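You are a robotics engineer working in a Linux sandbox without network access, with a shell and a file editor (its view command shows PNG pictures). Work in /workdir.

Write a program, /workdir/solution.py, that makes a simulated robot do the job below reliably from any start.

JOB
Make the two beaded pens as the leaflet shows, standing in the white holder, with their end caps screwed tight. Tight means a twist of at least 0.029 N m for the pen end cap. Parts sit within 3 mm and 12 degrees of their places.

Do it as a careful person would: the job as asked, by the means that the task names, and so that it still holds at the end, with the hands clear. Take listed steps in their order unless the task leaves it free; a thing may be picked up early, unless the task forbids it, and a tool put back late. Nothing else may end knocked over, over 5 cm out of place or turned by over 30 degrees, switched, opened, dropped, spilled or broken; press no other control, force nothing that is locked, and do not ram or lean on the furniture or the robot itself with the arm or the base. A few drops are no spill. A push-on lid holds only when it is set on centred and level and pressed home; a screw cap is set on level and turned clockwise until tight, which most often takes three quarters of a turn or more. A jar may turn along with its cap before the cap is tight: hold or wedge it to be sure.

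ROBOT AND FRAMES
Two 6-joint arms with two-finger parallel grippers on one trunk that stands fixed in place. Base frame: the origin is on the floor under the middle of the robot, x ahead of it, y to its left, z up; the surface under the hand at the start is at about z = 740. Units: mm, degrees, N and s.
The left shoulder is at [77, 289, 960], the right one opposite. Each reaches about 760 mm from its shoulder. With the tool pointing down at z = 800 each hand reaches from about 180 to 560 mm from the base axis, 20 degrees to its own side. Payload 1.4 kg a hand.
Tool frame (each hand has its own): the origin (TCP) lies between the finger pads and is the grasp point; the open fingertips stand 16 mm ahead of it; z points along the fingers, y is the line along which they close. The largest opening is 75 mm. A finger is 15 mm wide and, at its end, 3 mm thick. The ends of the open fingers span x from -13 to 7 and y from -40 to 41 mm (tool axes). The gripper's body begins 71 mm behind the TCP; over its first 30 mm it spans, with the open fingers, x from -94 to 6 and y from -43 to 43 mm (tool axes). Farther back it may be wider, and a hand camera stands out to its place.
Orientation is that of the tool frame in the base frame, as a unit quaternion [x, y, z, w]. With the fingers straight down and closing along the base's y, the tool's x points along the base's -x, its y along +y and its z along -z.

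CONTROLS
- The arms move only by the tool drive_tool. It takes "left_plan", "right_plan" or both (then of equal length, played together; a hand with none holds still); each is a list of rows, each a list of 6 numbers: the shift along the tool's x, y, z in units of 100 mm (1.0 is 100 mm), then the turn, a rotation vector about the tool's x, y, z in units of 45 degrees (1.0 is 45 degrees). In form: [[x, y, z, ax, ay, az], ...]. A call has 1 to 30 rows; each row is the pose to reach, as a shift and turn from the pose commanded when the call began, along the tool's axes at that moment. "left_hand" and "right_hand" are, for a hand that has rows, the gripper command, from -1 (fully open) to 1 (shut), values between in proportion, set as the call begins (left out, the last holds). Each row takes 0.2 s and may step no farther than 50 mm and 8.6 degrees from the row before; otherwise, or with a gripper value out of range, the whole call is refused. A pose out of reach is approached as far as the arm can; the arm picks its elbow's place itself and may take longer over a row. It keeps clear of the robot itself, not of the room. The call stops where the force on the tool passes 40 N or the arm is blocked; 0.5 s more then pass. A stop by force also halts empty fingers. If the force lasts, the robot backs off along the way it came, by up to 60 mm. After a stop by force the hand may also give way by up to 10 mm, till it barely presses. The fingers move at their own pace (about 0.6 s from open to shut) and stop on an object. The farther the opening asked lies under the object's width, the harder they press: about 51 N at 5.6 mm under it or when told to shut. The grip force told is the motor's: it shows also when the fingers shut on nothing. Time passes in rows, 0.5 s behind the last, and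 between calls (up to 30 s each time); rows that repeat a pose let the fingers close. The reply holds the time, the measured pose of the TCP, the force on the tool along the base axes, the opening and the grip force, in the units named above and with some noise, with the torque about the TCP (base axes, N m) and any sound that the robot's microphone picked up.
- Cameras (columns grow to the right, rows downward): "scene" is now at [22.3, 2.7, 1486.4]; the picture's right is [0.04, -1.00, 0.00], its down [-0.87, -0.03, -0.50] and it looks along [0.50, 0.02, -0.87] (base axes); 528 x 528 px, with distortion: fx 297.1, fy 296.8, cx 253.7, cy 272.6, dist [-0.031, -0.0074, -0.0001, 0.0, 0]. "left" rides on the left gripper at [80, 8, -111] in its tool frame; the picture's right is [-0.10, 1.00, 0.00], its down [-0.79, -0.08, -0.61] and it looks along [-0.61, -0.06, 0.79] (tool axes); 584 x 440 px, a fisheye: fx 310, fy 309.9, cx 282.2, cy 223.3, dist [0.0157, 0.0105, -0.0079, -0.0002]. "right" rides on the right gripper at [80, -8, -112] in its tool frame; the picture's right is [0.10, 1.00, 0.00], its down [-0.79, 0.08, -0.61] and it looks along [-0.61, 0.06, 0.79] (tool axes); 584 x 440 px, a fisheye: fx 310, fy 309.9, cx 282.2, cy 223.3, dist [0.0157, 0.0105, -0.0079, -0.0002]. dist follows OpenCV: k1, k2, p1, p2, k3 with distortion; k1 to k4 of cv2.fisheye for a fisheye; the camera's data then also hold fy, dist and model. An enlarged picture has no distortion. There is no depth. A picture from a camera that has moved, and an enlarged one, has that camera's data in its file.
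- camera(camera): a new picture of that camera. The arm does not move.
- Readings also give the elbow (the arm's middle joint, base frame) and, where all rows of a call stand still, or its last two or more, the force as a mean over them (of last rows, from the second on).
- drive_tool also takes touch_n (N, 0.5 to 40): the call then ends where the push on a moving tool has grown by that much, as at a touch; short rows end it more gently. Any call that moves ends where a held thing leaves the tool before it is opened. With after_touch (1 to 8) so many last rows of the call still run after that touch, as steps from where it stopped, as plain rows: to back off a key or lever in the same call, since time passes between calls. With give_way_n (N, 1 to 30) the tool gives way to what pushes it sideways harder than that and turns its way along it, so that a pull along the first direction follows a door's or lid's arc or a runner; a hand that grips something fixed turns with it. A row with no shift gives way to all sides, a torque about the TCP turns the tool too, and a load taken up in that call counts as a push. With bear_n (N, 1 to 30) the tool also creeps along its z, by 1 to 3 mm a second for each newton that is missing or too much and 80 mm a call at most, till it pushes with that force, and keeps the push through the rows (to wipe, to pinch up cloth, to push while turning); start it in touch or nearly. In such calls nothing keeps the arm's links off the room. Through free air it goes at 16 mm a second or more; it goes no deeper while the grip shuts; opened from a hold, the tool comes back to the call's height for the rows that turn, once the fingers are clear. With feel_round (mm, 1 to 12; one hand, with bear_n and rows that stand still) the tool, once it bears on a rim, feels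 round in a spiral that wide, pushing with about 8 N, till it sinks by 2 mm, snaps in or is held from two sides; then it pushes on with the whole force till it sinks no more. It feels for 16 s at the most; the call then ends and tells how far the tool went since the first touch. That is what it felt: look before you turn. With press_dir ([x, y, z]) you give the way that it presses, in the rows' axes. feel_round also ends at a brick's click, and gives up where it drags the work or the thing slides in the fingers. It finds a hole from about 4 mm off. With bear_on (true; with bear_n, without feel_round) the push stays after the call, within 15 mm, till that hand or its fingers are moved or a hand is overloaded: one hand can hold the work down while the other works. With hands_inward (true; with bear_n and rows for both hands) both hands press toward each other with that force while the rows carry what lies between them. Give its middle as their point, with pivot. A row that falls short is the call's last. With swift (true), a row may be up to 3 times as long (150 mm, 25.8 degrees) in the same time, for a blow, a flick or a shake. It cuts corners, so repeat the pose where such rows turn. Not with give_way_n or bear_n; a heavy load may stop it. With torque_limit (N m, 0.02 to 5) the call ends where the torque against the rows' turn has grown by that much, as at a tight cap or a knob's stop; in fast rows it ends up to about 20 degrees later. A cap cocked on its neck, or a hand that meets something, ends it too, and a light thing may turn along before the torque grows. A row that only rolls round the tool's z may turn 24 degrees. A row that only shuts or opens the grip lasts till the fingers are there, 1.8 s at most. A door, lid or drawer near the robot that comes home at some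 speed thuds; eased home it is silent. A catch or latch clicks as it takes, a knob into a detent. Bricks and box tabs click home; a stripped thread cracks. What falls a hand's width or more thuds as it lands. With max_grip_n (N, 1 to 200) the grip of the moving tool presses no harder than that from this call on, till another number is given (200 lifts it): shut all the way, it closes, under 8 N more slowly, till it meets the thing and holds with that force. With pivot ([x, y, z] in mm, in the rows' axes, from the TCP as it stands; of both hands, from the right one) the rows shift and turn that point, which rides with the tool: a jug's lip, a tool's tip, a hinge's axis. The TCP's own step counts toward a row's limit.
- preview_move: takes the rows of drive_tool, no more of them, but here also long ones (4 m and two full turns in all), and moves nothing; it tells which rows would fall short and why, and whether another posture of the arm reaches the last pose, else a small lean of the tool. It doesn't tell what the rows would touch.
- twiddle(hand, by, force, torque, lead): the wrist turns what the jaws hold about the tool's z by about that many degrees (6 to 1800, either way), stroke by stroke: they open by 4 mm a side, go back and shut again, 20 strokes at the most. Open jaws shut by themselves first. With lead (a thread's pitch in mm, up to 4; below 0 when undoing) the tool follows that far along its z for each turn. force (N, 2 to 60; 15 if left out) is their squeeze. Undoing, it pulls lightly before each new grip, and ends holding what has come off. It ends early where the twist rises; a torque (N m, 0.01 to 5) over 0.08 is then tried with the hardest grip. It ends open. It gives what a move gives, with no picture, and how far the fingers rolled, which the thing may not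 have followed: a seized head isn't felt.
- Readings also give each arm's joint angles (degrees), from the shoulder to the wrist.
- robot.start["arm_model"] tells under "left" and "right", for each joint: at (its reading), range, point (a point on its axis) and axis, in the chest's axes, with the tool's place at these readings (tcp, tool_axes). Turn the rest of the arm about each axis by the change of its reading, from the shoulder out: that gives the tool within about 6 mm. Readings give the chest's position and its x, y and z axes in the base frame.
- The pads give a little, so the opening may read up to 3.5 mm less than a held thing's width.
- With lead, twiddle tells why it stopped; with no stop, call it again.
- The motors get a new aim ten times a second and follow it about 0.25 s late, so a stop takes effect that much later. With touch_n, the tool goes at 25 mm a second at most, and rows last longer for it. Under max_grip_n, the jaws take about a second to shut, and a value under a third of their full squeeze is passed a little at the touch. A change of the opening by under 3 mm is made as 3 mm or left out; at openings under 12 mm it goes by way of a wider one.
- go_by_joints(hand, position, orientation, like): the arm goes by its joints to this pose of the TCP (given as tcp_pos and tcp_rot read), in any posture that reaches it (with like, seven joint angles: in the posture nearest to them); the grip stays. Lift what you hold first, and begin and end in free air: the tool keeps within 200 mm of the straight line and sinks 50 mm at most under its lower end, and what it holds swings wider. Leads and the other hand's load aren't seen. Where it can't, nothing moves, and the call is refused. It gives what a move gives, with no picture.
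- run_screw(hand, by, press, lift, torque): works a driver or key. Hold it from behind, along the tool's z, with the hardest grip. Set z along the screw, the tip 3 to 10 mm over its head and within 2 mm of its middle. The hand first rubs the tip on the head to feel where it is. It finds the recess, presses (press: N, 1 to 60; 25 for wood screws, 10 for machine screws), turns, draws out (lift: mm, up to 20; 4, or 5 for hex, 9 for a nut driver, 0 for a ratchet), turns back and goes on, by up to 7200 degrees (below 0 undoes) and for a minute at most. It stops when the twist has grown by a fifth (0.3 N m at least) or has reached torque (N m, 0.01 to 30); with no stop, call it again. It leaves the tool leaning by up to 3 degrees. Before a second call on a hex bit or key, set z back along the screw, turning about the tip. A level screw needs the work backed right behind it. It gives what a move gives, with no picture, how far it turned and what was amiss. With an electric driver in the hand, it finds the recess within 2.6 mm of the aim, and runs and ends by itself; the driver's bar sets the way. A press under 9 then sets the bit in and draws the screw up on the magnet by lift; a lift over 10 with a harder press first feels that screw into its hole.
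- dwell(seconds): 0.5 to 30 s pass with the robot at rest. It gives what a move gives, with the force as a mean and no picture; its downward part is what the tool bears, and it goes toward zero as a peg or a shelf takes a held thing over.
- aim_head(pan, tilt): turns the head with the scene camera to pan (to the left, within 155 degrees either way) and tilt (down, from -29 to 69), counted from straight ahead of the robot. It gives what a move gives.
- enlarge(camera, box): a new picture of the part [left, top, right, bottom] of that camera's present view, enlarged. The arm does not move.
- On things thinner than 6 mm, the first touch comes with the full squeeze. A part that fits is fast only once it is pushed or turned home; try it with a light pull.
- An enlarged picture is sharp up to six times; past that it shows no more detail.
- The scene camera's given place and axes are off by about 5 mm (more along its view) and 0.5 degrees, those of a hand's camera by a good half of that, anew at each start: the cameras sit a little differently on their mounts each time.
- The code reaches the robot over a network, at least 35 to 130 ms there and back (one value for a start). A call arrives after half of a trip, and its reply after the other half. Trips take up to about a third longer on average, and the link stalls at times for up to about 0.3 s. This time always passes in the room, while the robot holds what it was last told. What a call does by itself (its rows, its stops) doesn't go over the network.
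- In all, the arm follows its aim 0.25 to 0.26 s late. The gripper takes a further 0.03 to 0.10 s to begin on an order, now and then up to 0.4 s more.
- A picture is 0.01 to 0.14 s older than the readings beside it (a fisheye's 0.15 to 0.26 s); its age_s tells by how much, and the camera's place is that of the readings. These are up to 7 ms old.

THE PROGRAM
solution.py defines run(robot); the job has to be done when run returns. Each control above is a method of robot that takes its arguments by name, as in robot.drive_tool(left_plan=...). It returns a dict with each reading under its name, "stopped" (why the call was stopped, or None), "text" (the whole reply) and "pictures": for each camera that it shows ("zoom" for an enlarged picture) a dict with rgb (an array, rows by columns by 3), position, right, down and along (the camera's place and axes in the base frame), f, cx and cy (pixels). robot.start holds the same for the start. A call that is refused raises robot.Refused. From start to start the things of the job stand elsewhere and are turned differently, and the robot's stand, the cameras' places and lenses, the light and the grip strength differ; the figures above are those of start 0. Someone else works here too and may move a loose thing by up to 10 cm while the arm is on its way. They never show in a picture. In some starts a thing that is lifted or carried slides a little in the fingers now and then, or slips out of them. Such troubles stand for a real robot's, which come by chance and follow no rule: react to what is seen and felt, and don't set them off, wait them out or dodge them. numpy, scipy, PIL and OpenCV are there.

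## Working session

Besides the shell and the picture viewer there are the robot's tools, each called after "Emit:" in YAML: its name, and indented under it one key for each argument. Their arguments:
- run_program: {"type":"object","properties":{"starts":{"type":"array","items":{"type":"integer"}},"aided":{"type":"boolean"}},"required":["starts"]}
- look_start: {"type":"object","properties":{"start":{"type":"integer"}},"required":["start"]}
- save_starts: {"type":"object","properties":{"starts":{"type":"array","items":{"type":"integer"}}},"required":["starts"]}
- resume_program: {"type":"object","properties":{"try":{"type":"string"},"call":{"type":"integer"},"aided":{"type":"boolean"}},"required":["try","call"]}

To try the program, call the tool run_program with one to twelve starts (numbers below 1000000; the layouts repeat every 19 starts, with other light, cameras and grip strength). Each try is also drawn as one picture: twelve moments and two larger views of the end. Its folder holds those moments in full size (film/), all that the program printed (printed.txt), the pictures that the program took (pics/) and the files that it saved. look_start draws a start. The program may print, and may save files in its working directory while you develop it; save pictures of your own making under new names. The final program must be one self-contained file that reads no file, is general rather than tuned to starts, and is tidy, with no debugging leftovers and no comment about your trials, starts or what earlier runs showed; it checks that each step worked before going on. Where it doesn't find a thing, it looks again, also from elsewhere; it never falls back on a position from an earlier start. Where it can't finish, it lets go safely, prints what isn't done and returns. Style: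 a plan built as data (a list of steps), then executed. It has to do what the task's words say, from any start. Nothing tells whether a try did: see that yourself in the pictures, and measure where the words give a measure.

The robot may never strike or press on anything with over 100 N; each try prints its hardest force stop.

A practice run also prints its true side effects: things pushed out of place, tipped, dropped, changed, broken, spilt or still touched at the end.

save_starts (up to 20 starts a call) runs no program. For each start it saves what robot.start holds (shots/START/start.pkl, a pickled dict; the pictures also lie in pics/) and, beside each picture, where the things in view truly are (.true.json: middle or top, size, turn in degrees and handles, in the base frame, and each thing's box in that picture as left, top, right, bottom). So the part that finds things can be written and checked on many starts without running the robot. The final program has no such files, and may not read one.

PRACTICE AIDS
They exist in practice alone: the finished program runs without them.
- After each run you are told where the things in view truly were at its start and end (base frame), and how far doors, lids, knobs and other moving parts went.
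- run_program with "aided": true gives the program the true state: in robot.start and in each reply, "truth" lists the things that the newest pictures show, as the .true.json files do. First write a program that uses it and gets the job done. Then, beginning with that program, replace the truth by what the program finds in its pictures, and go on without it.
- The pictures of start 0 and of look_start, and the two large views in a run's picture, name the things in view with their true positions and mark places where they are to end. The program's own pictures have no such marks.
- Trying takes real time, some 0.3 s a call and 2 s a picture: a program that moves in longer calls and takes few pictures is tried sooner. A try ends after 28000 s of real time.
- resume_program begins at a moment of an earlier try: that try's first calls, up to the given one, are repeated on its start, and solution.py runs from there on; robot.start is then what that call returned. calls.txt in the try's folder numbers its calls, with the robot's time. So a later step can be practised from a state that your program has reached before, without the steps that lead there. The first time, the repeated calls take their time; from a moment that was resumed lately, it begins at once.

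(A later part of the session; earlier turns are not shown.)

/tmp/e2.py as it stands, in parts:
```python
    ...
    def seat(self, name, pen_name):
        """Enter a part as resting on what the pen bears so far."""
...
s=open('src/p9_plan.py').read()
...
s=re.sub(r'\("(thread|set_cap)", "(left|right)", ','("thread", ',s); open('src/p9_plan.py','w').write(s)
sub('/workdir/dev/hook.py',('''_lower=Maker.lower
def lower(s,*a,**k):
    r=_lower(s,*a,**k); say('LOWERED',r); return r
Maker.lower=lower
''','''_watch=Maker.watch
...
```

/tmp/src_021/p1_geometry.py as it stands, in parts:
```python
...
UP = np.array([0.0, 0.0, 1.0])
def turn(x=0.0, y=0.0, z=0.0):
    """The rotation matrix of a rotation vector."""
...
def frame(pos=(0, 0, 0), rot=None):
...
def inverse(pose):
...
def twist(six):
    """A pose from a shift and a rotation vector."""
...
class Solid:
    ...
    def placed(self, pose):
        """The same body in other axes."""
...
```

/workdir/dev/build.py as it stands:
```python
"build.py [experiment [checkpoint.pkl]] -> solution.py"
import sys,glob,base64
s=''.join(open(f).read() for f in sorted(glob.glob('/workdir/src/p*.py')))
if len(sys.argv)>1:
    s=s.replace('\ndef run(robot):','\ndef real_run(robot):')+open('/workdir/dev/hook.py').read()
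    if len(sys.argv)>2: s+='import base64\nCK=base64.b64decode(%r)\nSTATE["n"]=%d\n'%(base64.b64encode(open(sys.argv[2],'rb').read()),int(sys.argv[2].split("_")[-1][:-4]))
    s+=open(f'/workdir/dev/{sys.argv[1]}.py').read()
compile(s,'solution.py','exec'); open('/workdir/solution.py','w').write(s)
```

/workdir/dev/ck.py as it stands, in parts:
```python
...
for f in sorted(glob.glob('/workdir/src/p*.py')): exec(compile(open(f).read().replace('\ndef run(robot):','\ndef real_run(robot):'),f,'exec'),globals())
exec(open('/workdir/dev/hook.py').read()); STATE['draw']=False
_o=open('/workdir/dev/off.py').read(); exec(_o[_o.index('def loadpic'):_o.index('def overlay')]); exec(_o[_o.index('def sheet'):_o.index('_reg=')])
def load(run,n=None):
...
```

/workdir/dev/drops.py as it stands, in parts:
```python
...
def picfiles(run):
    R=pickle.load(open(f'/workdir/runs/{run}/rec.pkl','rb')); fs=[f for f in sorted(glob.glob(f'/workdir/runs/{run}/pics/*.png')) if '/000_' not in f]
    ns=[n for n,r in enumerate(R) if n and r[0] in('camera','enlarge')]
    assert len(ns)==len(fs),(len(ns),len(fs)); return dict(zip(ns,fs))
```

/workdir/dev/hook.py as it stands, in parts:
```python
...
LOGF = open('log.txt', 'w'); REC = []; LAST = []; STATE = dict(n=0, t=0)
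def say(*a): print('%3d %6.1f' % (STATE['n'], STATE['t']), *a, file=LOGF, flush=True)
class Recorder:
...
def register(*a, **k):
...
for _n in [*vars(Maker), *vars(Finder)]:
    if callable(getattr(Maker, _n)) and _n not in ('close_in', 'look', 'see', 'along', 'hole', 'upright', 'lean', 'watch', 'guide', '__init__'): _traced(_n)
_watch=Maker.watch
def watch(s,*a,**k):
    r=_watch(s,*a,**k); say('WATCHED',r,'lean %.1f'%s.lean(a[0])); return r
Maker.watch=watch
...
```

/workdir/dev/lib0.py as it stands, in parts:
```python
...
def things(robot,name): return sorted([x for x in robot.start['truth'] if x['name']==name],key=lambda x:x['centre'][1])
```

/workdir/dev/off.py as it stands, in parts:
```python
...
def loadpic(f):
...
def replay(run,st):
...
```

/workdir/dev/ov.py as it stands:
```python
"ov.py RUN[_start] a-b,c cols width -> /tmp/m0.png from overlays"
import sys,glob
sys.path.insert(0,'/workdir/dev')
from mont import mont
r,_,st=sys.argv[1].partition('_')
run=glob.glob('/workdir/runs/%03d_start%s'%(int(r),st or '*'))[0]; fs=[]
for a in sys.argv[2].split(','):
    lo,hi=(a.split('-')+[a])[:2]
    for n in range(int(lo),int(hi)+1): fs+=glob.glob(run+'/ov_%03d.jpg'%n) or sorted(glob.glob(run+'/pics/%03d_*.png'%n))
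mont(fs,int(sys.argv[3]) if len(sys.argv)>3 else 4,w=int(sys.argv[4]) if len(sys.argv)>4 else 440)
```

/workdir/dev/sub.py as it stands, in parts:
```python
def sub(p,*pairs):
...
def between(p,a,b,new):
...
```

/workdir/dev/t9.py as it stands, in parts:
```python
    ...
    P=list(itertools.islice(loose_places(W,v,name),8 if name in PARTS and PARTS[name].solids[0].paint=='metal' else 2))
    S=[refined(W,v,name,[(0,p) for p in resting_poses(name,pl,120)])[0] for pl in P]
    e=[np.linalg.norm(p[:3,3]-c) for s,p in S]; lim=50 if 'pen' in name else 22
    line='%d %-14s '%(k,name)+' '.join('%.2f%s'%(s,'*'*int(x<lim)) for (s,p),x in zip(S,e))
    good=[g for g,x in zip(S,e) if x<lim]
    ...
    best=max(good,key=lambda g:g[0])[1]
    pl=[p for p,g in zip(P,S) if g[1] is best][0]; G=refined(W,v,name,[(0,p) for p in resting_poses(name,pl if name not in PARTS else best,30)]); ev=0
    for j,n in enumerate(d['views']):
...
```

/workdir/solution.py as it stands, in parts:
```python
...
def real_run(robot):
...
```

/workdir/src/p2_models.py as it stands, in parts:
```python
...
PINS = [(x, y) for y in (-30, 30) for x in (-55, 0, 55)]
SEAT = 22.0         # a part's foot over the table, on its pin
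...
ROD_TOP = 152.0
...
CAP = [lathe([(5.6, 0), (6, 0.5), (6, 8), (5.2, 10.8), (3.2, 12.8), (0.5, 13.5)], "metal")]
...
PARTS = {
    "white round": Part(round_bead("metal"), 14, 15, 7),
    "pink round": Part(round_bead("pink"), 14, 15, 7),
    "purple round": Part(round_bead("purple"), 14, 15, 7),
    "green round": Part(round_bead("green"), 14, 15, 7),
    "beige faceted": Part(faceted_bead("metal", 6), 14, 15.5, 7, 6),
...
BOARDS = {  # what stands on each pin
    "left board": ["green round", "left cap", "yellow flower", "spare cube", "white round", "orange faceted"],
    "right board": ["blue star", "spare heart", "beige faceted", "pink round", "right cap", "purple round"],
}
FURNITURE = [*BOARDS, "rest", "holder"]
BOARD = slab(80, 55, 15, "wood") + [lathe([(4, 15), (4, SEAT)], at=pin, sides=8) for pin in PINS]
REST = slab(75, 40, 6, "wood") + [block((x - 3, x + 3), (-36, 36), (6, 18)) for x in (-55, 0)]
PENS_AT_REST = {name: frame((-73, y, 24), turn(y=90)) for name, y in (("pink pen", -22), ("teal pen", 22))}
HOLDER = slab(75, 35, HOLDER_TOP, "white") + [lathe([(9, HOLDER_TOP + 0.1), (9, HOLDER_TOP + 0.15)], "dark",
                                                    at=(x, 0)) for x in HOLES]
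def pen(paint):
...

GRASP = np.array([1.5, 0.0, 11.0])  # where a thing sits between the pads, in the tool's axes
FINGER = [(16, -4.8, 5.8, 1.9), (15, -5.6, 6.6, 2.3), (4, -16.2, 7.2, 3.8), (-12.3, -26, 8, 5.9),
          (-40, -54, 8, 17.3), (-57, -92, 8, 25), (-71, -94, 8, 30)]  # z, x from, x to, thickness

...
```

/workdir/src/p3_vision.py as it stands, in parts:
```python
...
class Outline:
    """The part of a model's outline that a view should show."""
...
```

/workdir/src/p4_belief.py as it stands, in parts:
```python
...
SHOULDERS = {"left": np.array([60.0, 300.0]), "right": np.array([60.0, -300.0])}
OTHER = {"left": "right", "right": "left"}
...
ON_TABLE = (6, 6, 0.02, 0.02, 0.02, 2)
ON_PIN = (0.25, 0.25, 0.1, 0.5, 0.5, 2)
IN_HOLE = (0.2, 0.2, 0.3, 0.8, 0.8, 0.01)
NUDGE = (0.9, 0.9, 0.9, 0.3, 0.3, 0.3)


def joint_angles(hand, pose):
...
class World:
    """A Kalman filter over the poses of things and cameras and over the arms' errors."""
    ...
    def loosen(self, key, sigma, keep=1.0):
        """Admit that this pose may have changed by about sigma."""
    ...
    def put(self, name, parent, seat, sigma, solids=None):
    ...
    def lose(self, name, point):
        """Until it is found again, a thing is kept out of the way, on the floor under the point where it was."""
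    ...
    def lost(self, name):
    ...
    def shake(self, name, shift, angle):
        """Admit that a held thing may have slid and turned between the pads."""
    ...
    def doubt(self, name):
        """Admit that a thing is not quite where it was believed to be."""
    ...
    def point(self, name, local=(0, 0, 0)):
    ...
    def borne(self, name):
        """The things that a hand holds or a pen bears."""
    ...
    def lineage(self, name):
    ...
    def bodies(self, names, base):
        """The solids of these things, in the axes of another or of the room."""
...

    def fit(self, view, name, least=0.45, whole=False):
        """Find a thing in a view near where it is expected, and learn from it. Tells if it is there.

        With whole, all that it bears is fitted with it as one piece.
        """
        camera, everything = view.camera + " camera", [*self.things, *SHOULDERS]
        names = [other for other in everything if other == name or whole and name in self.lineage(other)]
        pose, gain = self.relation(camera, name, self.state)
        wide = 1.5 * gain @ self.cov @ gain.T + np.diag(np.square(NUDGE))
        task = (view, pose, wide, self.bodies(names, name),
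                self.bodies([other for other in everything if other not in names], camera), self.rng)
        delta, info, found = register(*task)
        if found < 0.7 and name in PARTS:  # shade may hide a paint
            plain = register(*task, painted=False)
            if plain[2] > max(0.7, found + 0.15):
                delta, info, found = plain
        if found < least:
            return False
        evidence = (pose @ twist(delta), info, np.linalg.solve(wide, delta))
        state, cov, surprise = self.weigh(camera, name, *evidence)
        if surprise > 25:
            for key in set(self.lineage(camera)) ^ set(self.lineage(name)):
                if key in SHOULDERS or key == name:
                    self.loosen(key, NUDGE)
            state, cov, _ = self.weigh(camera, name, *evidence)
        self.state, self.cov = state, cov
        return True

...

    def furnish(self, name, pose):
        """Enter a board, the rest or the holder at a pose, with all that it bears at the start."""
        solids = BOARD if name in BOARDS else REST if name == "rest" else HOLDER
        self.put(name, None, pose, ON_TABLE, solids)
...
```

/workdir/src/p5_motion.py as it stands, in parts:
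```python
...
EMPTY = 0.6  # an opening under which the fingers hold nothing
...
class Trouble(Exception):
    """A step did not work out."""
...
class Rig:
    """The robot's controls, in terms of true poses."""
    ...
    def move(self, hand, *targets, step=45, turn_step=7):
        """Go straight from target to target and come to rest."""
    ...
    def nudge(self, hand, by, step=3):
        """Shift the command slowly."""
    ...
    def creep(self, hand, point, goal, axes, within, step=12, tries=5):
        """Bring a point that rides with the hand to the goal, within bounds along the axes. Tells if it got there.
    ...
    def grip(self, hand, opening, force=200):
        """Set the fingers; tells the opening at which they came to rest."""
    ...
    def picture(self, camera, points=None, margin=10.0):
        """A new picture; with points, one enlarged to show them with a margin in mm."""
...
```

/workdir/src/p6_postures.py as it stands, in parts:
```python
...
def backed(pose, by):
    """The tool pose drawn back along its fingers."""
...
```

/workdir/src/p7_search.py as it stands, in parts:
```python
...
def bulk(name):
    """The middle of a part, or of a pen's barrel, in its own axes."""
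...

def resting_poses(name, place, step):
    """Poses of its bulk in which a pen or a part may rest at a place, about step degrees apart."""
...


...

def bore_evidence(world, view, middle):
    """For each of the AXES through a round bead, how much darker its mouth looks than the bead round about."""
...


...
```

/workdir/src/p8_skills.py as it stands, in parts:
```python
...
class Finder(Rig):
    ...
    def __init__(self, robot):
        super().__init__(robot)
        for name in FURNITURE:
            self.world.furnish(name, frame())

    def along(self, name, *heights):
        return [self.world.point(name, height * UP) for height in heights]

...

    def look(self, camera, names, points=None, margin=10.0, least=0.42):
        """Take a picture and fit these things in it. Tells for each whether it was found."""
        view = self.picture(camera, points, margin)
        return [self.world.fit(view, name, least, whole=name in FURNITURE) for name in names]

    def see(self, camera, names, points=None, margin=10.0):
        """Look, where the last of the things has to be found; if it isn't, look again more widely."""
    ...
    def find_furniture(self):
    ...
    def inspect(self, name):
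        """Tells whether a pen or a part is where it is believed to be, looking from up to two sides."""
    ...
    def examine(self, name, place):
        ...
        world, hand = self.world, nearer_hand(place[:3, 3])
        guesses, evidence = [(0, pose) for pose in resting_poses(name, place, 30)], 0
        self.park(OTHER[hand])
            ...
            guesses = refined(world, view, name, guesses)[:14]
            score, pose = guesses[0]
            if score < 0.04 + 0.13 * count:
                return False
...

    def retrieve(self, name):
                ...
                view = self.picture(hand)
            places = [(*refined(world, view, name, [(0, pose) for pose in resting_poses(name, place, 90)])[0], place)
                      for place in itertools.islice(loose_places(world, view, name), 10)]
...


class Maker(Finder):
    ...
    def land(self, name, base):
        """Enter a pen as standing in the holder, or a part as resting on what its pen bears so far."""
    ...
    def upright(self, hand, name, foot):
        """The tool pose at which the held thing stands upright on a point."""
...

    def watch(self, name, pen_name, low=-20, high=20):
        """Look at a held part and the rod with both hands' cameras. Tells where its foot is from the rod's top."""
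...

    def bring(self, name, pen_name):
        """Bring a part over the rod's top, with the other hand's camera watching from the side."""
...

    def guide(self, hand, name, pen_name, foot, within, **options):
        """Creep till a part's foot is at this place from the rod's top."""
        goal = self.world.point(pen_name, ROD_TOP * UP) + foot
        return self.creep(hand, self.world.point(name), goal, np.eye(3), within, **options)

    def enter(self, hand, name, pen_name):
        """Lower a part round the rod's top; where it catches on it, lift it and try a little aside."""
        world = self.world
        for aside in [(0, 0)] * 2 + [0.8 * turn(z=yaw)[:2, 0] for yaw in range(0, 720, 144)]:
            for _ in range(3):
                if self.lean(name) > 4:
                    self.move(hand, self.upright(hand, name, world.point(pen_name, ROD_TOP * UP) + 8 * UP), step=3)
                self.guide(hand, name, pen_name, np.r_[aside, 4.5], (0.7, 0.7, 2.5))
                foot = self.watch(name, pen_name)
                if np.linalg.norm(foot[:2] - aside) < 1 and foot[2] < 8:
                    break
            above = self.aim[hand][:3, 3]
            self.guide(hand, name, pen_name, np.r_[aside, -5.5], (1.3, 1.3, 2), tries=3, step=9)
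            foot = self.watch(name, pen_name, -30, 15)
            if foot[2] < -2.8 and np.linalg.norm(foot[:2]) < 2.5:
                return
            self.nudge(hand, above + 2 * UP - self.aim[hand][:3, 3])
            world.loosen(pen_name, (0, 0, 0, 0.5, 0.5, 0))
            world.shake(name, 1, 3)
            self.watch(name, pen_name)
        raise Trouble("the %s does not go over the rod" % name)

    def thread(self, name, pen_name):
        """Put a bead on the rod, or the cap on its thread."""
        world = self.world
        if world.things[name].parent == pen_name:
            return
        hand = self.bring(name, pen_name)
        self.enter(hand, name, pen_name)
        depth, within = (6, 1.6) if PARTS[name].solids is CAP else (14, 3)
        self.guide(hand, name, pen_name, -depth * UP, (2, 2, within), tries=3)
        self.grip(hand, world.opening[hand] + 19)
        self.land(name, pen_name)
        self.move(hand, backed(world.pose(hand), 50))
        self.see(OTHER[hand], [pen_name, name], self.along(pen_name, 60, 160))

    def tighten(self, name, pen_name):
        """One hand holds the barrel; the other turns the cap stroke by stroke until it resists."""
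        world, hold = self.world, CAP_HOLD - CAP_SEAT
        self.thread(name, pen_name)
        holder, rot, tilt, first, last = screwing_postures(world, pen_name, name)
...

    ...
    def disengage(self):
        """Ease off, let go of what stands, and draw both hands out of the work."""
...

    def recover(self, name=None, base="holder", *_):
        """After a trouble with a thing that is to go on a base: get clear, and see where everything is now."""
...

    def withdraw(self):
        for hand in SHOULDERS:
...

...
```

```bash
cd /workdir; cat dev/sub.py; cat dev/t8.py | head -40; cat dev/t9.sh; cat dev/x7.py
```

```text
def sub(p,*pairs):
    p='/workdir/src/'+p if '/' not in p else p; s=open(p).read()
    for a,b in pairs:
        assert s.count(a)==1,(p,a,s.count(a)); s=s.replace(a,b)
    open(p,'w').write(s)
def between(p,a,b,new):
    p='/workdir/src/'+p; s=open(p).read(); i=s.index(a); j=s.index(b,i+1) if b else len(s); open(p,'w').write(s[:i]+new+s[j:])
exec(open('/workdir/dev/ck.py').read()); sys.path.insert(0,'/workdir/dev')
from drops import *
D=drops()
def V(d,n,cam): return View(cam,loadpic(picfiles(d['run'])[n]))
def prep(d,n):
    m=load(d['run'],n); W=m.world
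    for e in D:
        if e['run']==d['run'] and e is not d and e.get('ck',999)<d['ck']:
            if e.get('truth'):
                c=np.array(e['truth']['centre']); W.put(e['name'],None,frame(c),np.zeros(6),[lathe([(11,-11),(11,11)])] if 'pen' not in e['name'] else [])
    return m
def setview(W,v):
    if v.camera in SHOULDERS: W.take_pose(v.camera, v.read_pose @ inverse(W.things[v.camera + " camera"].seat))
    else: W.things['scene camera'].seat=v.read_pose
def camof(d,n): return picfiles(d['run'])[n].split('_')[-1][:-4]
if __name__=='__main__':
  for k,d in enumerate(D):
    if not d.get('truth'): continue
    c=np.array(d['truth']['centre']); out=[]
    for ck,n,cam in [(d['ck'],d['ck']+1,'scene'),(d['ck'],d['ck']+3,'scene')]+[(v,v+1,camof(d,v+1)) for v in d['views']]:
        W=prep(d,ck).world; v=V(d,n,cam); setview(W,v)
        if not v.shows(v.pixels(carry(inverse(W.pose(cam+' camera')),c)),15): out.append('   -    '); continue
        P=list(loose_places(W,v,d['name'])); e=[np.linalg.norm(p[:3,3]-c) for p in P]
        ok=[i for i,x in enumerate(e) if x<(50 if 'pen' in d['name'] else 22)]
        out.append('%2d(%4.1f)'%(ok[0],e[ok[0]]) if ok else '  MISS  ')
    print(k,'%-15s'%d['name'],*out,c,d['truth']['tilt'])
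rm -f /tmp/d_*; export OMP_NUM_THREADS=1; (python3 dev/t9.py 0 3 5 6 7 8 9 12 13 15 16 17 18 > /tmp/o1 2>&1 & python3 dev/t9.py 20 21 22 28 31 32 34 36 37 39 40 41 > /tmp/o2 2>&1; wait); cat /tmp/o1 /tmp/o2
python3 -c "
import sys,glob; sys.path.insert(0,'dev'); from mont import mont
mont(sorted(glob.glob('/tmp/d_*.png')),8,w=200)"
def main(robot):
    m=Maker(robot); W=m.world
    seed=int(abs(robot.start['left_tcp_pos'][0]*10+robot.start['pictures']['scene']['f']*1000))%100000; rng=np.random.default_rng(seed)
    for skill,*a in PLAN[:3]: getattr(m,skill)(*a)
    checkpoint(m,'surveyed')
    things=[rng.choice(['white round','pink round','purple round','green round']),rng.choice(['beige faceted','orange faceted','left cap','right cap']),rng.choice(['blue star','yellow flower','left cap','right cap','white round'])]
    things=list(dict.fromkeys(str(t) for t in things))
    overview=lambda: m.picture("scene", [(*corner, TABLE) for corner in itertools.product(*WORK_AREA)], 0)
    prev=None
    for name in [str(rng.choice(['pink pen','teal pen']))]+things:
      try:
        before=robot.camera(camera='scene')['truth']
        top=W.point('holder',m.hole('pink pen'))
        if name in PARTS:
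            old=W.things['pink pen']; W.things['pink pen']=Thing('holder',frame((*m.hole('pink pen')[:2],HOLE_FLOOR)),old.solids)
            try: m.take_part(name,'pink pen')
            finally: W.things['pink pen']=old
            top=top+134*UP
        else: m.take_pen(name); top=top+20*UP
        hand=W.things[name].parent
        way=[]; mv=m.move; m.move=lambda h,*t,**k: way.extend(t); aim=m.aim[hand]
        try: m.travel(hand,m.upright(hand,name,top))
        finally: del m.move; m.aim[hand]=aim
        poses=through([aim]+[W.reading_for(hand,t) for t in way],45,7,eased=True)
        k=int(np.clip(rng.choice([0.15,0.3,0.5,0.75,1.0])*len(poses),1,len(poses)-(name not in PARTS)*4))
        m.play(hand,poses[:k]); w=W.opening[hand]
        say('DROP',name,k,len(poses),W.point(name))
        print('DROP',name,'%d/%d'%(k,len(poses)),W.point(name).round(),end=' ')
        m.play(hand,(poses[k:k+2] or poses[-1:]),max_grip_n=200,**{hand+'_hand':1-2*(w+8)/75})
        W.put(name,None,frame((0,0,-500)),np.zeros(6))
        robot.dwell(seconds=1.5)
        m.move(hand,shifted(W.pose(hand),20*UP))
        for h in SHOULDERS: m.park(h)
        checkpoint(m,'dropped '+name); overview(); after=REC[-1][2]['truth']; after=robot.camera(camera='scene')['truth']
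        new=[t for t in after if 'leaflet' not in t['name'] and min([np.linalg.norm(np.array(t['centre'])-b['centre']) for b in before if b['name']==t['name']] or [99])>3]
        say('NEW',new); print([(t['name'],t['centre'],t.get('tilt')) for t in new])
        new=[t for t in new if t['name'].split()[-1] in('bead','cap','pen')]
        if not new or new[0]['centre'][2]<730: continue
        c=np.array(new[0]['centre'],float); m.picture('scene',[c],100); h=nearer_hand(c); mg=30 if name in PARTS else 100
        for off in (-35,35):
            m.travel(h,vantage(W,h,[c],190,60,(bearing(h,c)+off,)))
            checkpoint(m,'view '+name); m.picture(h); m.picture(h,[c],mg)
      except Trouble as e:
        say('TROUBLE',e); print(name,e)
        for h in SHOULDERS: m.aim[h]=W.read_pose[h]
        if any(W.borne(h) for h in SHOULDERS): break
```

```bash
cd /workdir; cat > /tmp/e.py <<'E'
exec(open('dev/sub.py').read())
between('p7_search.py','def resting_poses','def bore_evidence','''def first_guesses(name, place, step):
    """How a pen or a part may rest at a place, about step degrees apart: a score, its bulk's pose and a covariance."""
    if name in PENS_AT_REST:
        turns, depth, lean = [place[:3, :3] @ turn(z=yaw) @ turn(y=90) for yaw in (0, 180)], 8, 6
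    else:
        turns, depth, lean = [turn(z=yaw) @ turn(x=tilt) for tilt in ((0, 52, 90) if PARTS[name].faces > 2 else (0, 90))
                              for yaw in range(0, 360, step) if tilt or PARTS[name].faces or not yaw], 3.5, 2
    cov = np.diag(np.square((3.5, 3.5, depth, lean, lean, 12)))
    return [(0, frame(place[:3, 3], rot), axes.T @ cov @ axes)
            for rot in turns[:1 if name.endswith("round") else None] for axes in [np.kron(np.eye(2), rot)]]


def refined(world, view, name, guesses):
    """Fit such guesses about a loose thing to a view, and add to their scores; best first."""
    camera, fits = view.camera + " camera", []
    back, solids = inverse(world.pose(camera)), [solid.placed(frame(-bulk(name))) for solid in world.solids(name)]
    screens = world.bodies([other for other in [*world.things, *SHOULDERS] if other != name], camera)
    for score, pose, cov in guesses:
        delta, info, found = register(view, back @ pose, cov, solids, screens, world.rng)
        pose = pose @ twist(delta)
        cov = np.linalg.inv(np.linalg.inv(cov) + info) + np.diag(np.square((2.5, 2.5, 2.5, 1.5, 1.5, 1.5)))
        fits.append((score, found, len(Outline(view, back @ pose, solids, screens).points), pose, cov))
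    longest = max(fit[2] for fit in fits) + 1
    return sorted([(score + (found - 0.5) * length / longest, *rest) for score, found, length, *rest in fits],
                  key=lambda guess: -guess[0])


''')
sub('p8_skills.py',
('guesses, evidence = [(0, pose) for pose in resting_poses(name, place, 30)], 0','guesses, evidence = first_guesses(name, place, 30), 0'),
('score, pose = guesses[0]\n','score, pose, _ = guesses[0]\n'),
('''[(*refined(world, view, name, [(0, pose) for pose in resting_poses(name, place, 90)])[0], place)''','''[(*refined(world, view, name, first_guesses(name, place, 90))[0][:2], place)'''))
E
python3 /tmp/e.py
sed -i 's/\[(0,p) for p in resting_poses(name,pl,120)\]/first_guesses(name,pl,120)/; s/\[(0,p) for p in resting_poses(name,pl if name not in PARTS else best,30)\]/first_guesses(name,pl if name not in PARTS else best,30)/; s/for s,p in S/for s,p,_ in S/; s/for (s,p),x in/for (s,p,_),x in/' dev/t9.py
cat > dev/replay.py <<'E'
"replay(run, upto): the present code on a try's recorded replies"
exec(open('/workdir/dev/ck.py').read()); sys.path.insert(0,'/workdir/dev')
from drops import picfiles
class Done(Exception): pass
class Replay:
    class Refused(Exception): pass
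    def __init__(s,run,first=0,upto=10**9):
        s.run,s.R,s.n,s.upto=run,pickle.load(open(f'/workdir/runs/{run}/rec.pkl','rb')),first,upto
        s.start=dict(s.R[0][2],pictures={c:loadpic(f'/workdir/runs/{run}/pics/000_{c}.png') for c in('scene','left','right')})
    def __getattr__(s,name):
        def call(**kw):
            s.n+=1
            if s.n>=min(len(s.R),s.upto+1): raise Done('end')
            nm,k,r=s.R[s.n]
            if nm!=name or k.get('camera')!=kw.get('camera'): raise Done('call %d: %s %s, recorded %s %s'%(s.n,name,kw.get('camera'),nm,k.get('camera')))
            if name in('camera','enlarge'): r=dict(r,pictures={list(r['pictures'])[0]:loadpic(picfiles(s.run)[s.n])})
            return r
        return call
def say(*a): print('%3d %6.1f' % (STATE['n'], STATE['t']), *a)
E
cat > /tmp/r.py <<'E'
exec(open('/workdir/dev/replay.py').read()); exec(open('/workdir/dev/x8.py').read())
R=Recorder(Replay('025_start86',0,59))
try: real_run(R)
except Done as e: print(e)
E
python3 /tmp/r.py | grep -v "play\|fit scene" | tail -42; time bash dev/t9.sh
```

```text
 32   49.9 == find_furniture
 32   49.9 == park left
 32   49.9 == park right
 36   56.2 == find left board
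 37   56.2 == find right board
 38   56.2 == find rest
 39   56.2 == find holder
 40   56.2 == stand_pen pink pen
 40   56.2 == take_pen pink pen
 40   56.2 == retrieve pink pen
 40   56.2 == park right
 40   56.2 == park left
 41   56.2    refined scene pink pen 2 0.30 [363.53  39.15 756.08] axis [ 0.27 -0.96 -0.06]
 41   56.2    refined scene pink pen 2 0.31 [360.92  39.14 761.65] axis [ 0.28 -0.95 -0.1 ]
 41   56.2    refined scene pink pen 2 0.05 [368.48  25.53 752.93] axis [ 0.25 -0.97 -0.03]
 41   56.2    refined scene pink pen 2 0.09 [358.91  55.51 757.29] axis [ 0.25 -0.97 -0.03]
 41   56.2    refined scene pink pen 2 -0.10 [369.97  12.48 756.6 ] axis [ 0.23 -0.97  0.01]
 41   56.2    refined scene pink pen 2 -0.05 [353.63  71.87 759.82] axis [ 0.24 -0.97 -0.01]
 41   56.2    refined scene pink pen 2 -0.10 [376.27  10.7  745.78] axis [ 0.26 -0.97 -0.01]
 41   56.2    refined scene pink pen 2 -0.08 [353.08  79.46 757.07] axis [ 0.25 -0.97 -0.02]
 41   56.2    refined scene pink pen 2 -0.17 [368.62  -4.37 751.03] axis [-0.03 -1.   -0.02]
 41   56.2    refined scene pink pen 2 0.15 [365.86  52.96 745.12] axis [ 0.22 -0.98  0.04]
 41   56.2 == examine pink pen
 41   56.2 == park right
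 43   64.7    fit left left OK 0.80 [ 0.01  0.01 -0.06  0.03  0.04 -0.  ]
 43   64.7    fit left rest OK 0.71 [ 1.2  -1.97 -0.74  0.05 -1.22  0.25]
 44   64.7    refined left pink pen 2 0.36 [359.68  38.2  761.52] axis [ 0.23 -0.97  0.  ]
 46   69.5    fit left left OK 0.76 [-0.05  0.04  0.2  -0.01  0.04 -0.03]
 46   69.5    fit left rest OK 0.75 [ 3.18 -0.8   1.22 -1.21 -1.19  0.42]
 47   69.5    refined left pink pen 2 0.69 [359.54  39.61 763.23] axis [ 0.24 -0.97 -0.02]
 50   77.1    fit left left OK 0.82 [-0.    0.01 -0.02  0.04  0.06 -0.  ]
 50   77.1    fit left rest OK 0.68 [-2.17  2.08 -1.62 -0.73  0.96 -0.12]
 51   77.1    refined left pink pen 2 1.03 [358.69  37.77 766.57] axis [ 0.26 -0.97 -0.  ]
 53   81.3    fit left left OK 0.73 [ 0.02  0.03 -0.13  0.05  0.01  0.03]
 53   81.3    fit left rest OK 0.76 [ 1.56  2.12  0.6  -0.05 -1.08  0.18]
 54   81.3    refined left pink pen 2 1.35 [359.92  40.1  765.59] axis [ 0.25 -0.97 -0.03]
 54   81.3 == park left
 57   92.0 TROUBLE the right arm is held up
stand_pen / pink pen: the right arm is held up
 57   92.0 == recover pink pen
 57   92.0 == disengage
call 58: drive_tool None, recorded camera right
0 pink pen       0.18* -0.11* | 0.18 | 0.19 tilt 90 true 90 dz 0.6 1s
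3 yellow flower  0.09* 0.16* | 0.31 | 0.38 tilt 2 true 0 dz -3.2 4s
5 pink pen       0.38* 0.07* | 0.33 | 0.27 tilt 85 true 79 dz 0.8 1s
6 pink round     0.40* 0.44* | 0.49 ev 0.94 | 0.49 ev 1.81 tilt 0 true 180 dz 0.7 1s
7 left cap       0.31* 0.12 0.02 0.29 0.16 -0.05 0.02 0.12 | 0.36 | 0.49 tilt 0 true 0 dz 1.2 3s
8 white round    -0.23 -0.14 -0.13 0.04 -0.06 -0.21 -0.28 -0.17
9 teal pen       0.38* 0.42* | 0.45 | 0.43 tilt 90 true 90 dz 1.2 1s
12 left cap       0.04 0.17* 0.05 -0.07 0.10 -0.06 0.08 0.09 | 0.16 | 0.24 tilt 92 true 90 dz -2.6 3s
13 pink pen       0.25* 0.30* | 0.25 | 0.33 tilt 93 true 90 dz 0.1 1s
15 right cap      0.10* -0.00 0.01 -0.09 0.01 -0.07 -0.07 -0.18 | 0.29 | 0.46 tilt 92 true 90 dz -0.9 3s
16 blue star      0.23* 0.23* | 0.36 | 0.41 tilt 0 true 0 dz 0.8 4s
17 teal pen       0.41* 0.45* | 0.18 | 0.30 tilt 99 true 96 dz -6.1 1s
18 white round    0.38* 0.11 0.14 -0.05 -0.18 -0.29 -0.42 -0.04 | 0.41 ev 0.00 | 0.48 ev 0.00 tilt 62 true 90 dz 1.3 1s
20 left cap       -0.08 -0.12 0.15 0.25 0.05 -0.03 -0.09 -0.16
21 teal pen       0.30* 0.30* | 0.28 | 0.29 tilt 98 true 98 dz -2.4 1s
22 green round    0.47* 0.47* | 0.49 ev 0.04 | 0.27 ev 0.03 tilt 90 true 90 dz 1.0 1s
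28 right cap      0.25* -0.02 -0.13 -0.14 -0.11 -0.13 -0.02 -0.16 | 0.22 | 0.38 tilt 95 true 90 dz 1.0 3s
31 pink pen       0.35* 0.40* | 0.18 | 0.35 tilt 77 true 78 dz 2.8 1s
32 white round    0.33* -0.08 0.09 -0.21 -0.08 0.15 -0.12 -0.13 | 0.44 ev 1.74 | 0.45 ev 1.62 tilt 58 true 64 dz 0.5 1s
34 pink pen       0.32* 0.31* | 0.27 | 0.24 tilt 96 true 105 dz 5.2 1s
36 right cap      0.26* -0.10 0.19 0.08 -0.09 0.22 -0.01 -0.04 | 0.26 | -0.33 tilt 0 true 90 dz -4.8 3s
37 left cap       0.21* 0.09 -0.05 -0.10 -0.01 0.08 0.03 -0.07 | 0.43 | 0.45 tilt 1 true 0 dz 1.7 3s
39 green round    0.41* 0.45* | 0.47 ev 2.03 | 0.41 ev 4.14 tilt 0 true 0 dz 0.4 1s
40 right cap      -0.02 0.09 0.40* 0.00 0.05 0.21 0.06 0.04 | -0.02 | 0.40 tilt 1 true 0 dz 6.7 2s
41 white round    -0.12 -0.32 -0.12 0.37* 0.01 -0.26 -0.06 -0.08 | 0.49 ev 0.00 | 0.48 ev 0.00 tilt 70 true 90 dz 1.3 1s
real	0m22.769s
user	0m40.003s
sys	0m0.243s
```

View /tmp/m0.png

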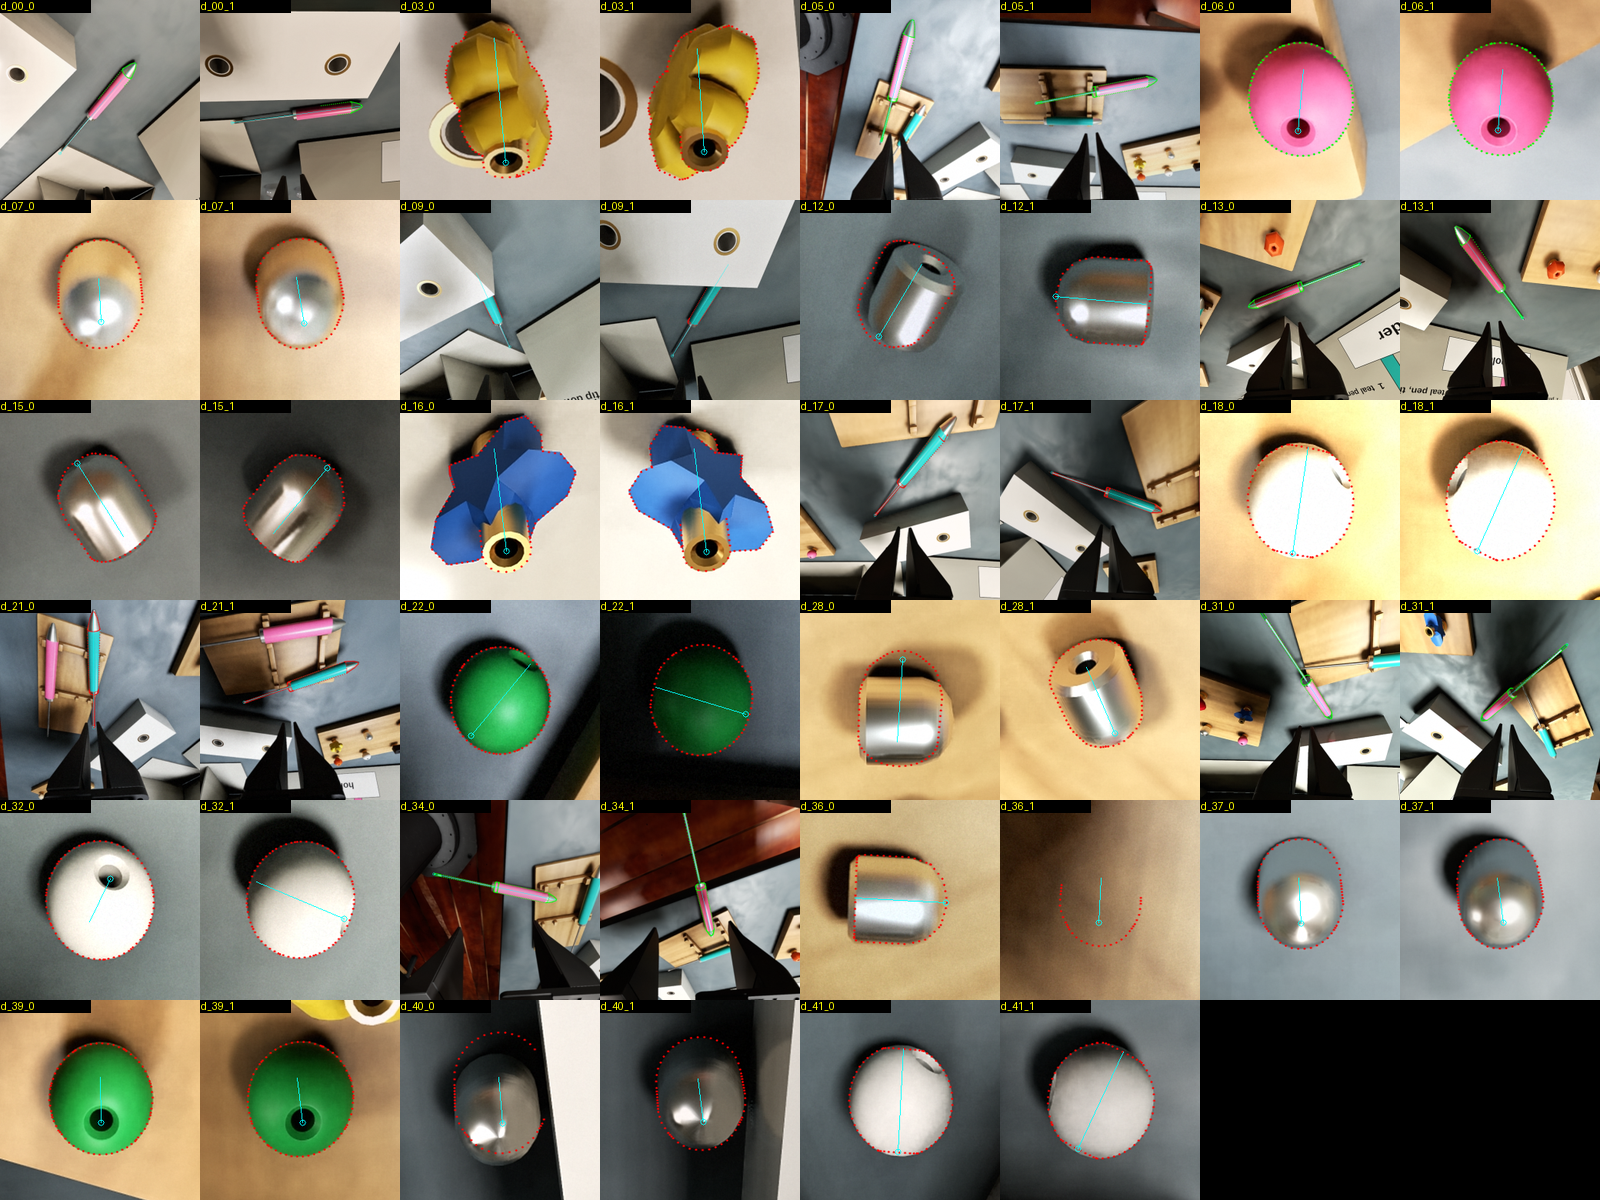

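```bash
cd /workdir; cat > /tmp/e.py <<'E'
exec(open('dev/sub.py').read())
between('p8_skills.py','    def watch(self','    def bring(self','''    def foot(self, name, pen_name):
        """Where a part's foot is from the rod's top."""
        return self.world.point(name) - self.world.point(pen_name, ROD_TOP * UP)

    def entered(self, name, pen_name):
        """Tells whether the rod's top is inside a part. A cap then clings to the thread and must not be lifted."""
        foot = self.foot(name, pen_name)
        return foot[2] < -2 and np.linalg.norm(foot[:2]) < (4.5 if PARTS[name].solids is CAP else 2.5)

    def watch(self, name, pen_name, low=-20, high=20):
        """Look with both hands' cameras at a held part and at the rod or, where that is hidden, its last bead."""
        world, hand = self.world, self.world.things[name].parent
        span, marks = self.along(pen_name, ROD_TOP + low, ROD_TOP + high), [pen_name] + world.borne(pen_name)[-1:]
        for margin in (10, 25, 45):
            views = [self.picture(camera, span, margin) for camera in (OTHER[hand], hand)]
            seen = np.array([(any(world.fit(view, mark) for mark in marks), world.fit(view, name)) for view in views])
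            if seen[0, 0] and seen[:, 1].any():
                return
            world.doubt(pen_name)
            world.doubt(name)
        raise Trouble("the %s is not to be seen at the rod" % name)

''')
between('p8_skills.py','    def enter(self','    def tighten(self','''    def enter(self, hand, name, pen_name):
        """Lower a part round the rod's top; where it catches on it, lift it and try a little aside."""
        world = self.world
        for aside in [(0, 0)] * 2 + [0.8 * turn(z=yaw)[:2, 0] for yaw in range(0, 720, 144)]:
            for _ in range(3):
                if self.lean(name) > 4:
                    self.move(hand, self.upright(hand, name, world.point(pen_name, ROD_TOP * UP) + 8 * UP), step=3)
                self.guide(hand, name, pen_name, np.r_[aside, 4.5], (0.7, 0.7, 2.5))
                self.watch(name, pen_name)
                if (np.abs(self.foot(name, pen_name) - np.r_[aside, 4]) < (0.9, 0.9, 4)).all():
                    break
            above = self.aim[hand][:3, 3]
            self.guide(hand, name, pen_name, np.r_[aside, -5.5], (1.3, 1.3, 2), tries=2, step=10)
            self.watch(name, pen_name, -35, 15)
            if self.entered(name, pen_name):
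                return
            self.nudge(hand, above + 2 * UP - self.aim[hand][:3, 3])
            world.loosen(pen_name, (0, 0, 0, 0.5, 0.5, 0))
            world.shake(name, 1, 3)
            self.watch(name, pen_name)
        raise Trouble("the %s does not go over the rod" % name)

    def release(self, name, pen_name):
        hand = self.world.things[name].parent
        self.grip(hand, self.world.opening[hand] + 19)
        self.land(name, pen_name)

    def thread(self, name, pen_name):
        """Put a bead on the rod, or the cap on its thread."""
        if self.world.things[name].parent == pen_name:
            return
        hand = self.bring(name, pen_name)
        self.enter(hand, name, pen_name)
        depth, within = (6, 1.6) if PARTS[name].solids is CAP else (14, 3)
        self.guide(hand, name, pen_name, -depth * UP, (2, 2, within), tries=2)
        self.release(name, pen_name)
        self.move(hand, backed(self.world.pose(hand), 50))
        self.see(OTHER[hand], [pen_name, name], self.along(pen_name, 60, 160))

''')
between('p8_skills.py','    def recover(self','    def withdraw(self','''    def suppose_fall(self, name, base):
        """A thing has left the fingers: it fell on its base or its old place if it was over one, else it is lost."""
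        world, foot = self.world, self.world.point(name)
        for enter in (lambda: self.land(name, base), lambda: world.seat(name)):
            enter()
            if np.linalg.norm((world.point(name) - foot)[:2]) < 10:
                return world.doubt(name)
        world.lose(name, foot)

    def recover(self, name=None, base="holder", *_):
        """After a trouble with a thing that is to go on a base: get clear, and see where everything is now."""
        world, movable = self.world, name in SEATS
        if movable and world.things[name].parent in SHOULDERS:
            if world.opening[world.things[name].parent] < EMPTY:
                self.suppose_fall(name, base)
            elif name in PARTS and self.entered(name, base):
                self.release(name, base)
        self.disengage()
        self.find_furniture()
        if movable and world.things[name].parent not in SHOULDERS and not world.lost(name) and not self.inspect(name):
            world.lose(name, world.point(name))

''')
sub('p8_skills.py',
('margin=10.0, least=0.42):','margin=10.0, least=FOUND):'),
('view, name, least, whole=name in FURNITURE)','view, name, least)'),
('''        goal = self.world.point(pen_name, ROD_TOP * UP) + foot
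        return self.creep(hand, self.world.point(name), goal, np.eye(3), within, **options)''','''        goal = self.world.point(pen_name, ROD_TOP * UP) + foot
        self.creep(hand, self.world.point(name), goal, np.eye(3), within, **options)'''),
('''        for name in FURNITURE:
            self.world.furnish(name, frame())
''','''        for name in FURNITURE:
            self.world.put(name, None, frame(), ON_TABLE, SHAPES[name])
        for name in SEATS:
            self.world.seat(name)
'''))
between('p4_belief.py','    def furnish(self',None,'''    def seat(self, name):
        """Enter a pen as lying on the rest, or a part as standing on its pin."""
        self.put(name, *SEATS[name], ON_PIN if name in PARTS else ON_REST, SHAPES[name])
''')
sub('p4_belief.py',
('''def fit(self, view, name, least=0.45, whole=False):
        """Find a thing in a view near where it is expected, and learn from it. Tells if it is there.

        With whole, all that it bears is fitted with it as one piece.
        """''','''def fit(self, view, name, least=FOUND):
        """Find a thing in a view near where it is expected, and learn from it. Tells if it is there.

        A piece of furniture is fitted together with all that it bears.
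        """'''),
('other == name or whole and name in self.lineage(other)]','other == name or name in FURNITURE and name in self.lineage(other)]'),
('IN_HOLE = (','ON_REST = (0.2, 0.5, 1.5, 0.4, 0.2, 0.01)\nIN_HOLE = ('),
('NUDGE = (0.9, 0.9, 0.9, 0.3, 0.3, 0.3)\n','NUDGE = (0.9, 0.9, 0.9, 0.3, 0.3, 0.3)\nFOUND = 0.42  # the share of its outline by which a thing counts as seen\n'))
sub('p2_models.py',('''

GRASP = np''','''

SHAPES = {**dict.fromkeys(BOARDS, BOARD), "rest": REST, "holder": HOLDER,
          **{name: pen(name.split()[0]) for name in PENS_AT_REST},
          **{name: part.solids for name, part in PARTS.items()}}
SEATS = {  # on what each pen and part is at first, and its pose there
    **{name: (board, frame((*pin, SEAT), turn(z=PARTS[name].spin)))
       for board, names in BOARDS.items() for name, pin in zip(names, PINS)},
    **{name: ("rest", pose) for name, pose in PENS_AT_REST.items()},
}

GRASP = np'''))
sub('dev/hook.py',("r=_watch(s,*a,**k); say('WATCHED',r,","r=_watch(s,*a,**k); say('WATCHED',s.foot(*a[:2]),"),("'guide', '__init__'","'guide', 'foot', 'entered', '__init__'"))
E
python3 /tmp/e.py; grep -n "furnish\|whole" src/*.py dev/*.py | cut -c1-160; cat dev/fake.py dev/fake_extra.py
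```

```text
src/p5_motion.py:200:            whole = self.lenses[camera]
src/p5_motion.py:202:            px = whole.pixels(local)
src/p5_motion.py:203:            half = np.ptp(px, axis=0).max() / 2 + margin * whole.focal[0] / np.linalg.norm(local, axis=1).min()
src/p5_motion.py:205:            middle = np.clip((px.min(0) + px.max(0)) / 2, half, whole.size - half)
dev/off.py:36:    for n,p in truth(st).items(): W.furnish(n,p); W.reset(n,(.5,.5,.02,.02,.02,.3))
dev/t6.py:8:        t=time.time(); ok=W.fit(v,n,whole=n in ('rest','left board','right board')); t=time.time()-t
dev/t7.py:8:        ok=W.fit(v,n,whole=n!='left'); print(v.file,n,LAST[2],LAST[0],ring(W,z))
dev/t9.py:17:            if np.linalg.norm((W.point(f)-c)[:2])<130: W.fit(v0,f,whole=True)
dev/x1.py:3:    for n,p in from_truth(robot.start['truth']).items(): W.furnish(n,p)
"kinematic dry run of solution.py (dev build): fake.py layouts..."
import sys,os,pickle,json,time
os.makedirs('/tmp/fake',exist_ok=True); os.chdir('/tmp/fake')
exec(compile(open('/workdir/solution.py').read(),'solution.py','exec'),globals())
def jm(h,p):
    a=joint_angles(h,p); return -90 if a is None else min((a-JOINT_RANGE[:,0]).min(),(JOINT_RANGE[:,1]-a).min())
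class Fake:
    class Refused(Exception): pass
    def __init__(s,st):
        s.start=pickle.load(open(f'/workdir/shots/{st}/start.pkl','rb')); s.start['truth']=json.load(open(f'/workdir/shots/{st}/pics/000_scene.true.json'))['things']
        s.r={k:v for k,v in s.start.items() if k not in('pictures','truth','arm_model')}; s.r['text']=''; s.worst=99; s.calls=0; s.cmd={}; s.rng=np.random.default_rng(st)
    def drive_tool(s,**k):
        r=s.r=dict(s.r); s.calls+=1
        for h in SHOULDERS:
            if h+'_plan' in k:
                p0=s.cmd.setdefault(h,frame(r[h+'_tcp_pos'],Rotation.from_quat(r[h+'_tcp_rot']).as_matrix())); rows=np.array(k[h+'_plan'])*np.repeat([100,45],3)
                d=np.diff(np.r_[np.zeros((1,6)),rows],axis=0); assert np.linalg.norm(d[:,:3],axis=1).max()<50 and len(rows)<=30
                a=np.linalg.norm(d[:,3:],axis=1).max()
                if a>8.6: s.big=max(getattr(s,'big',0),a)
                for row in rows:
                    p=p0@twist(row); s.worst=min(s.worst,jm(h,p))
                s.cmd[h]=p; p=shifted(p,s.rng.standard_normal(3)*[.5,.5,1.2])
                r[h+'_tcp_pos']=p[:3,3]; r[h+'_tcp_rot']=Rotation.from_matrix(p[:3,:3]).as_quat(); r[h+'_joint angles']=np.insert(joint_angles(h,p),2,0); r['time_s']+=.2*len(rows)+.6
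                if h+'_hand' in k: r[h+'_gripper_width']=(1-k[h+'_hand'])*37.5 or s.width(h)
        return r
    def width(s,h):
        return STATE['w']-.5
_sz=Maker.seize
def sz(s,h,n,w,f): STATE['w']=w; return _sz(s,h,n,w,f)
Maker.seize=sz
Maker.look=lambda s,c,names,*a,**k:(STATE.__setitem__('pics',STATE.get('pics',0)+1),[True]*len(names))[1]
_in=Maker.__init__
def init(s,r):
    _in(s,r); STATE['m']=s
    for h in SHOULDERS: s.world.state[s.world.slots[h+' joints']]+=r.r.rng.standard_normal(6)*(1.2,1,1,2,2.2,4)
Maker.__init__=init
if os.path.exists('/workdir/dev/fake_extra.py'): exec(open('/workdir/dev/fake_extra.py').read())
_ch=cheapest
def cheapest(o,f,what=None):
    r=_ch(o,f,what)
    if what: COST.append((what,r[0])); say('   cheapest',what,'%.1f'%r[0])
    return r
for st in map(int,sys.argv[1:] or range(19)):
    COST=[]; LOGF=open(f'log{st}.txt','w'); STATE.update(n=0,t=0,pics=0); f=Fake(st); t=time.time(); run(f)
    print(st,'margin %.0f'%f.worst,'calls',f.calls,'pics',STATE['pics'],'sim %.0f'%f.r['time_s'],'cpu %.0f'%(time.time()-t),getattr(f,'big',''),[(w,round(c)) for w,c in COST if c>20])
def _ff(s):
    for n,p in from_truth(s.robot.start['truth']).items(): s.world.put(n,None,p,ON_TABLE)
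    for h in SHOULDERS: s.park(h)
    p,so=backdrop(s.world); s.world.put('backdrop',None,p,np.zeros(6),so)
Maker.find_furniture=_ff
_dt=Fake.drive_tool
def dt(s,**k):
    r=_dt(s,**k); r['stopped']=None
    if 'torque_limit' in k:
        s.st=getattr(s,'st',0)+1
        if s.st%4!=1: r['stopped']='torque'; s.cmd={}
    return r
Fake.drive_tool=dt
checkpoint=lambda *a:None
_pl=Rig.play
def pl(s,h,poses,**k):
    m=[jm(h,p) for p in poses]; i=int(np.argmin(m))
    if m[i]<0:
        st=[f.name for f in traceback.extract_stack() if f.name in vars(Maker) or f.name in vars(Rig)]
        a=joint_angles(h,poses[i]); print('   LIMIT',h,'%.0f'%m[i],'%d/%d'%(i,len(m)),st,None if a is None else a.round(0))
    return _pl(s,h,poses,**k)
Rig.play=pl
```

```bash
cd /workdir; sed -i 's/,whole=True//' dev/t9.py; cat >> dev/fake_extra.py <<'E'
Rig.picture=lambda *a,**k:None
World.fit=lambda *a,**k:True
E
python3 dev/build.py x8; python3 dev/fake.py 0 13; cat > /tmp/r.py <<'E'
exec(open('/workdir/dev/replay.py').read()); exec(open('/workdir/dev/x8.py').read())
R=Recorder(Replay('025_start86',0,59))
try: real_run(R)
except Done as e: print(e)
E
python3 /tmp/r.py | grep -v "play\|fit scene" | tail -22
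```

```text
Both pens are made.
0 margin 2 calls 285 pics 98 sim 547 cpu 15  []
Both pens are made.
13 margin 6 calls 296 pics 100 sim 568 cpu 16  [('screwing the cap of the teal pen', 33)]
 20   28.8 == stand_pen pink pen
 20   28.8 == take_pen pink pen
 20   28.8 == park left
 24   39.5    fit right right OK 0.70 [ 1.25 -0.13 -0.09 -0.13 -0.05 -0.06]
 24   39.5    fit right rest OK 0.85 [-3.23 -1.16  0.59 -0.89 -0.35  0.12]
 25   39.5    fit right pink pen OK 0.99 [ 0.28  0.26  0.35  0.03 -0.22 -0.  ]
 28   43.4    fit right pink pen OK 0.89 [-0.23  0.15 -1.34 -0.04  0.36  0.03]
 28   43.4 == seize right pink pen
 30   48.2 TROUBLE the pink pen slipped out
stand_pen / pink pen: the pink pen slipped out
 30   48.2 == recover pink pen
 30   48.2 == suppose_fall pink pen holder
 30   48.2 == land pink pen holder
 30   48.2 == disengage
 32   49.9 == find_furniture
 32   49.9 == park left
 32   49.9 == park right
 36   56.2 == find left board
 37   56.2 == find right board
 38   56.2 == find rest
 40   56.2 == find holder
call 42: enlarge scene, recorded drive_tool None
```

```bash
cd /workdir; python3 /tmp/r.py | grep -v "play" | tail -12; python3 dev/ov.py 25_86 37-40 4 400
```

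```text
 32   49.9 == park left
 32   49.9 == park right
 36   56.2 == find left board
 37   56.2    fit scene left board OK 0.91 [ 2.11  2.88 -0.12 -0.09  0.04  0.06]
 37   56.2 == find right board
 38   56.2    fit scene right board OK 0.91 [-0.17  0.49  0.07  0.02 -0.11 -0.17]
 38   56.2 == find rest
 39   56.2    fit scene rest FAIL 0.47 [ 1.24  2.75 -0.33  0.26 -0.05 -0.61]
 40   56.2    fit scene rest OK 0.72 [ 2.64  1.44 -0.29  0.24  0.01  0.41]
 40   56.2 == find holder
 41   56.2    fit scene holder FAIL 0.00 [0. 0. 0. 0. 0. 0.]
call 42: enlarge scene, recorded drive_tool None
```

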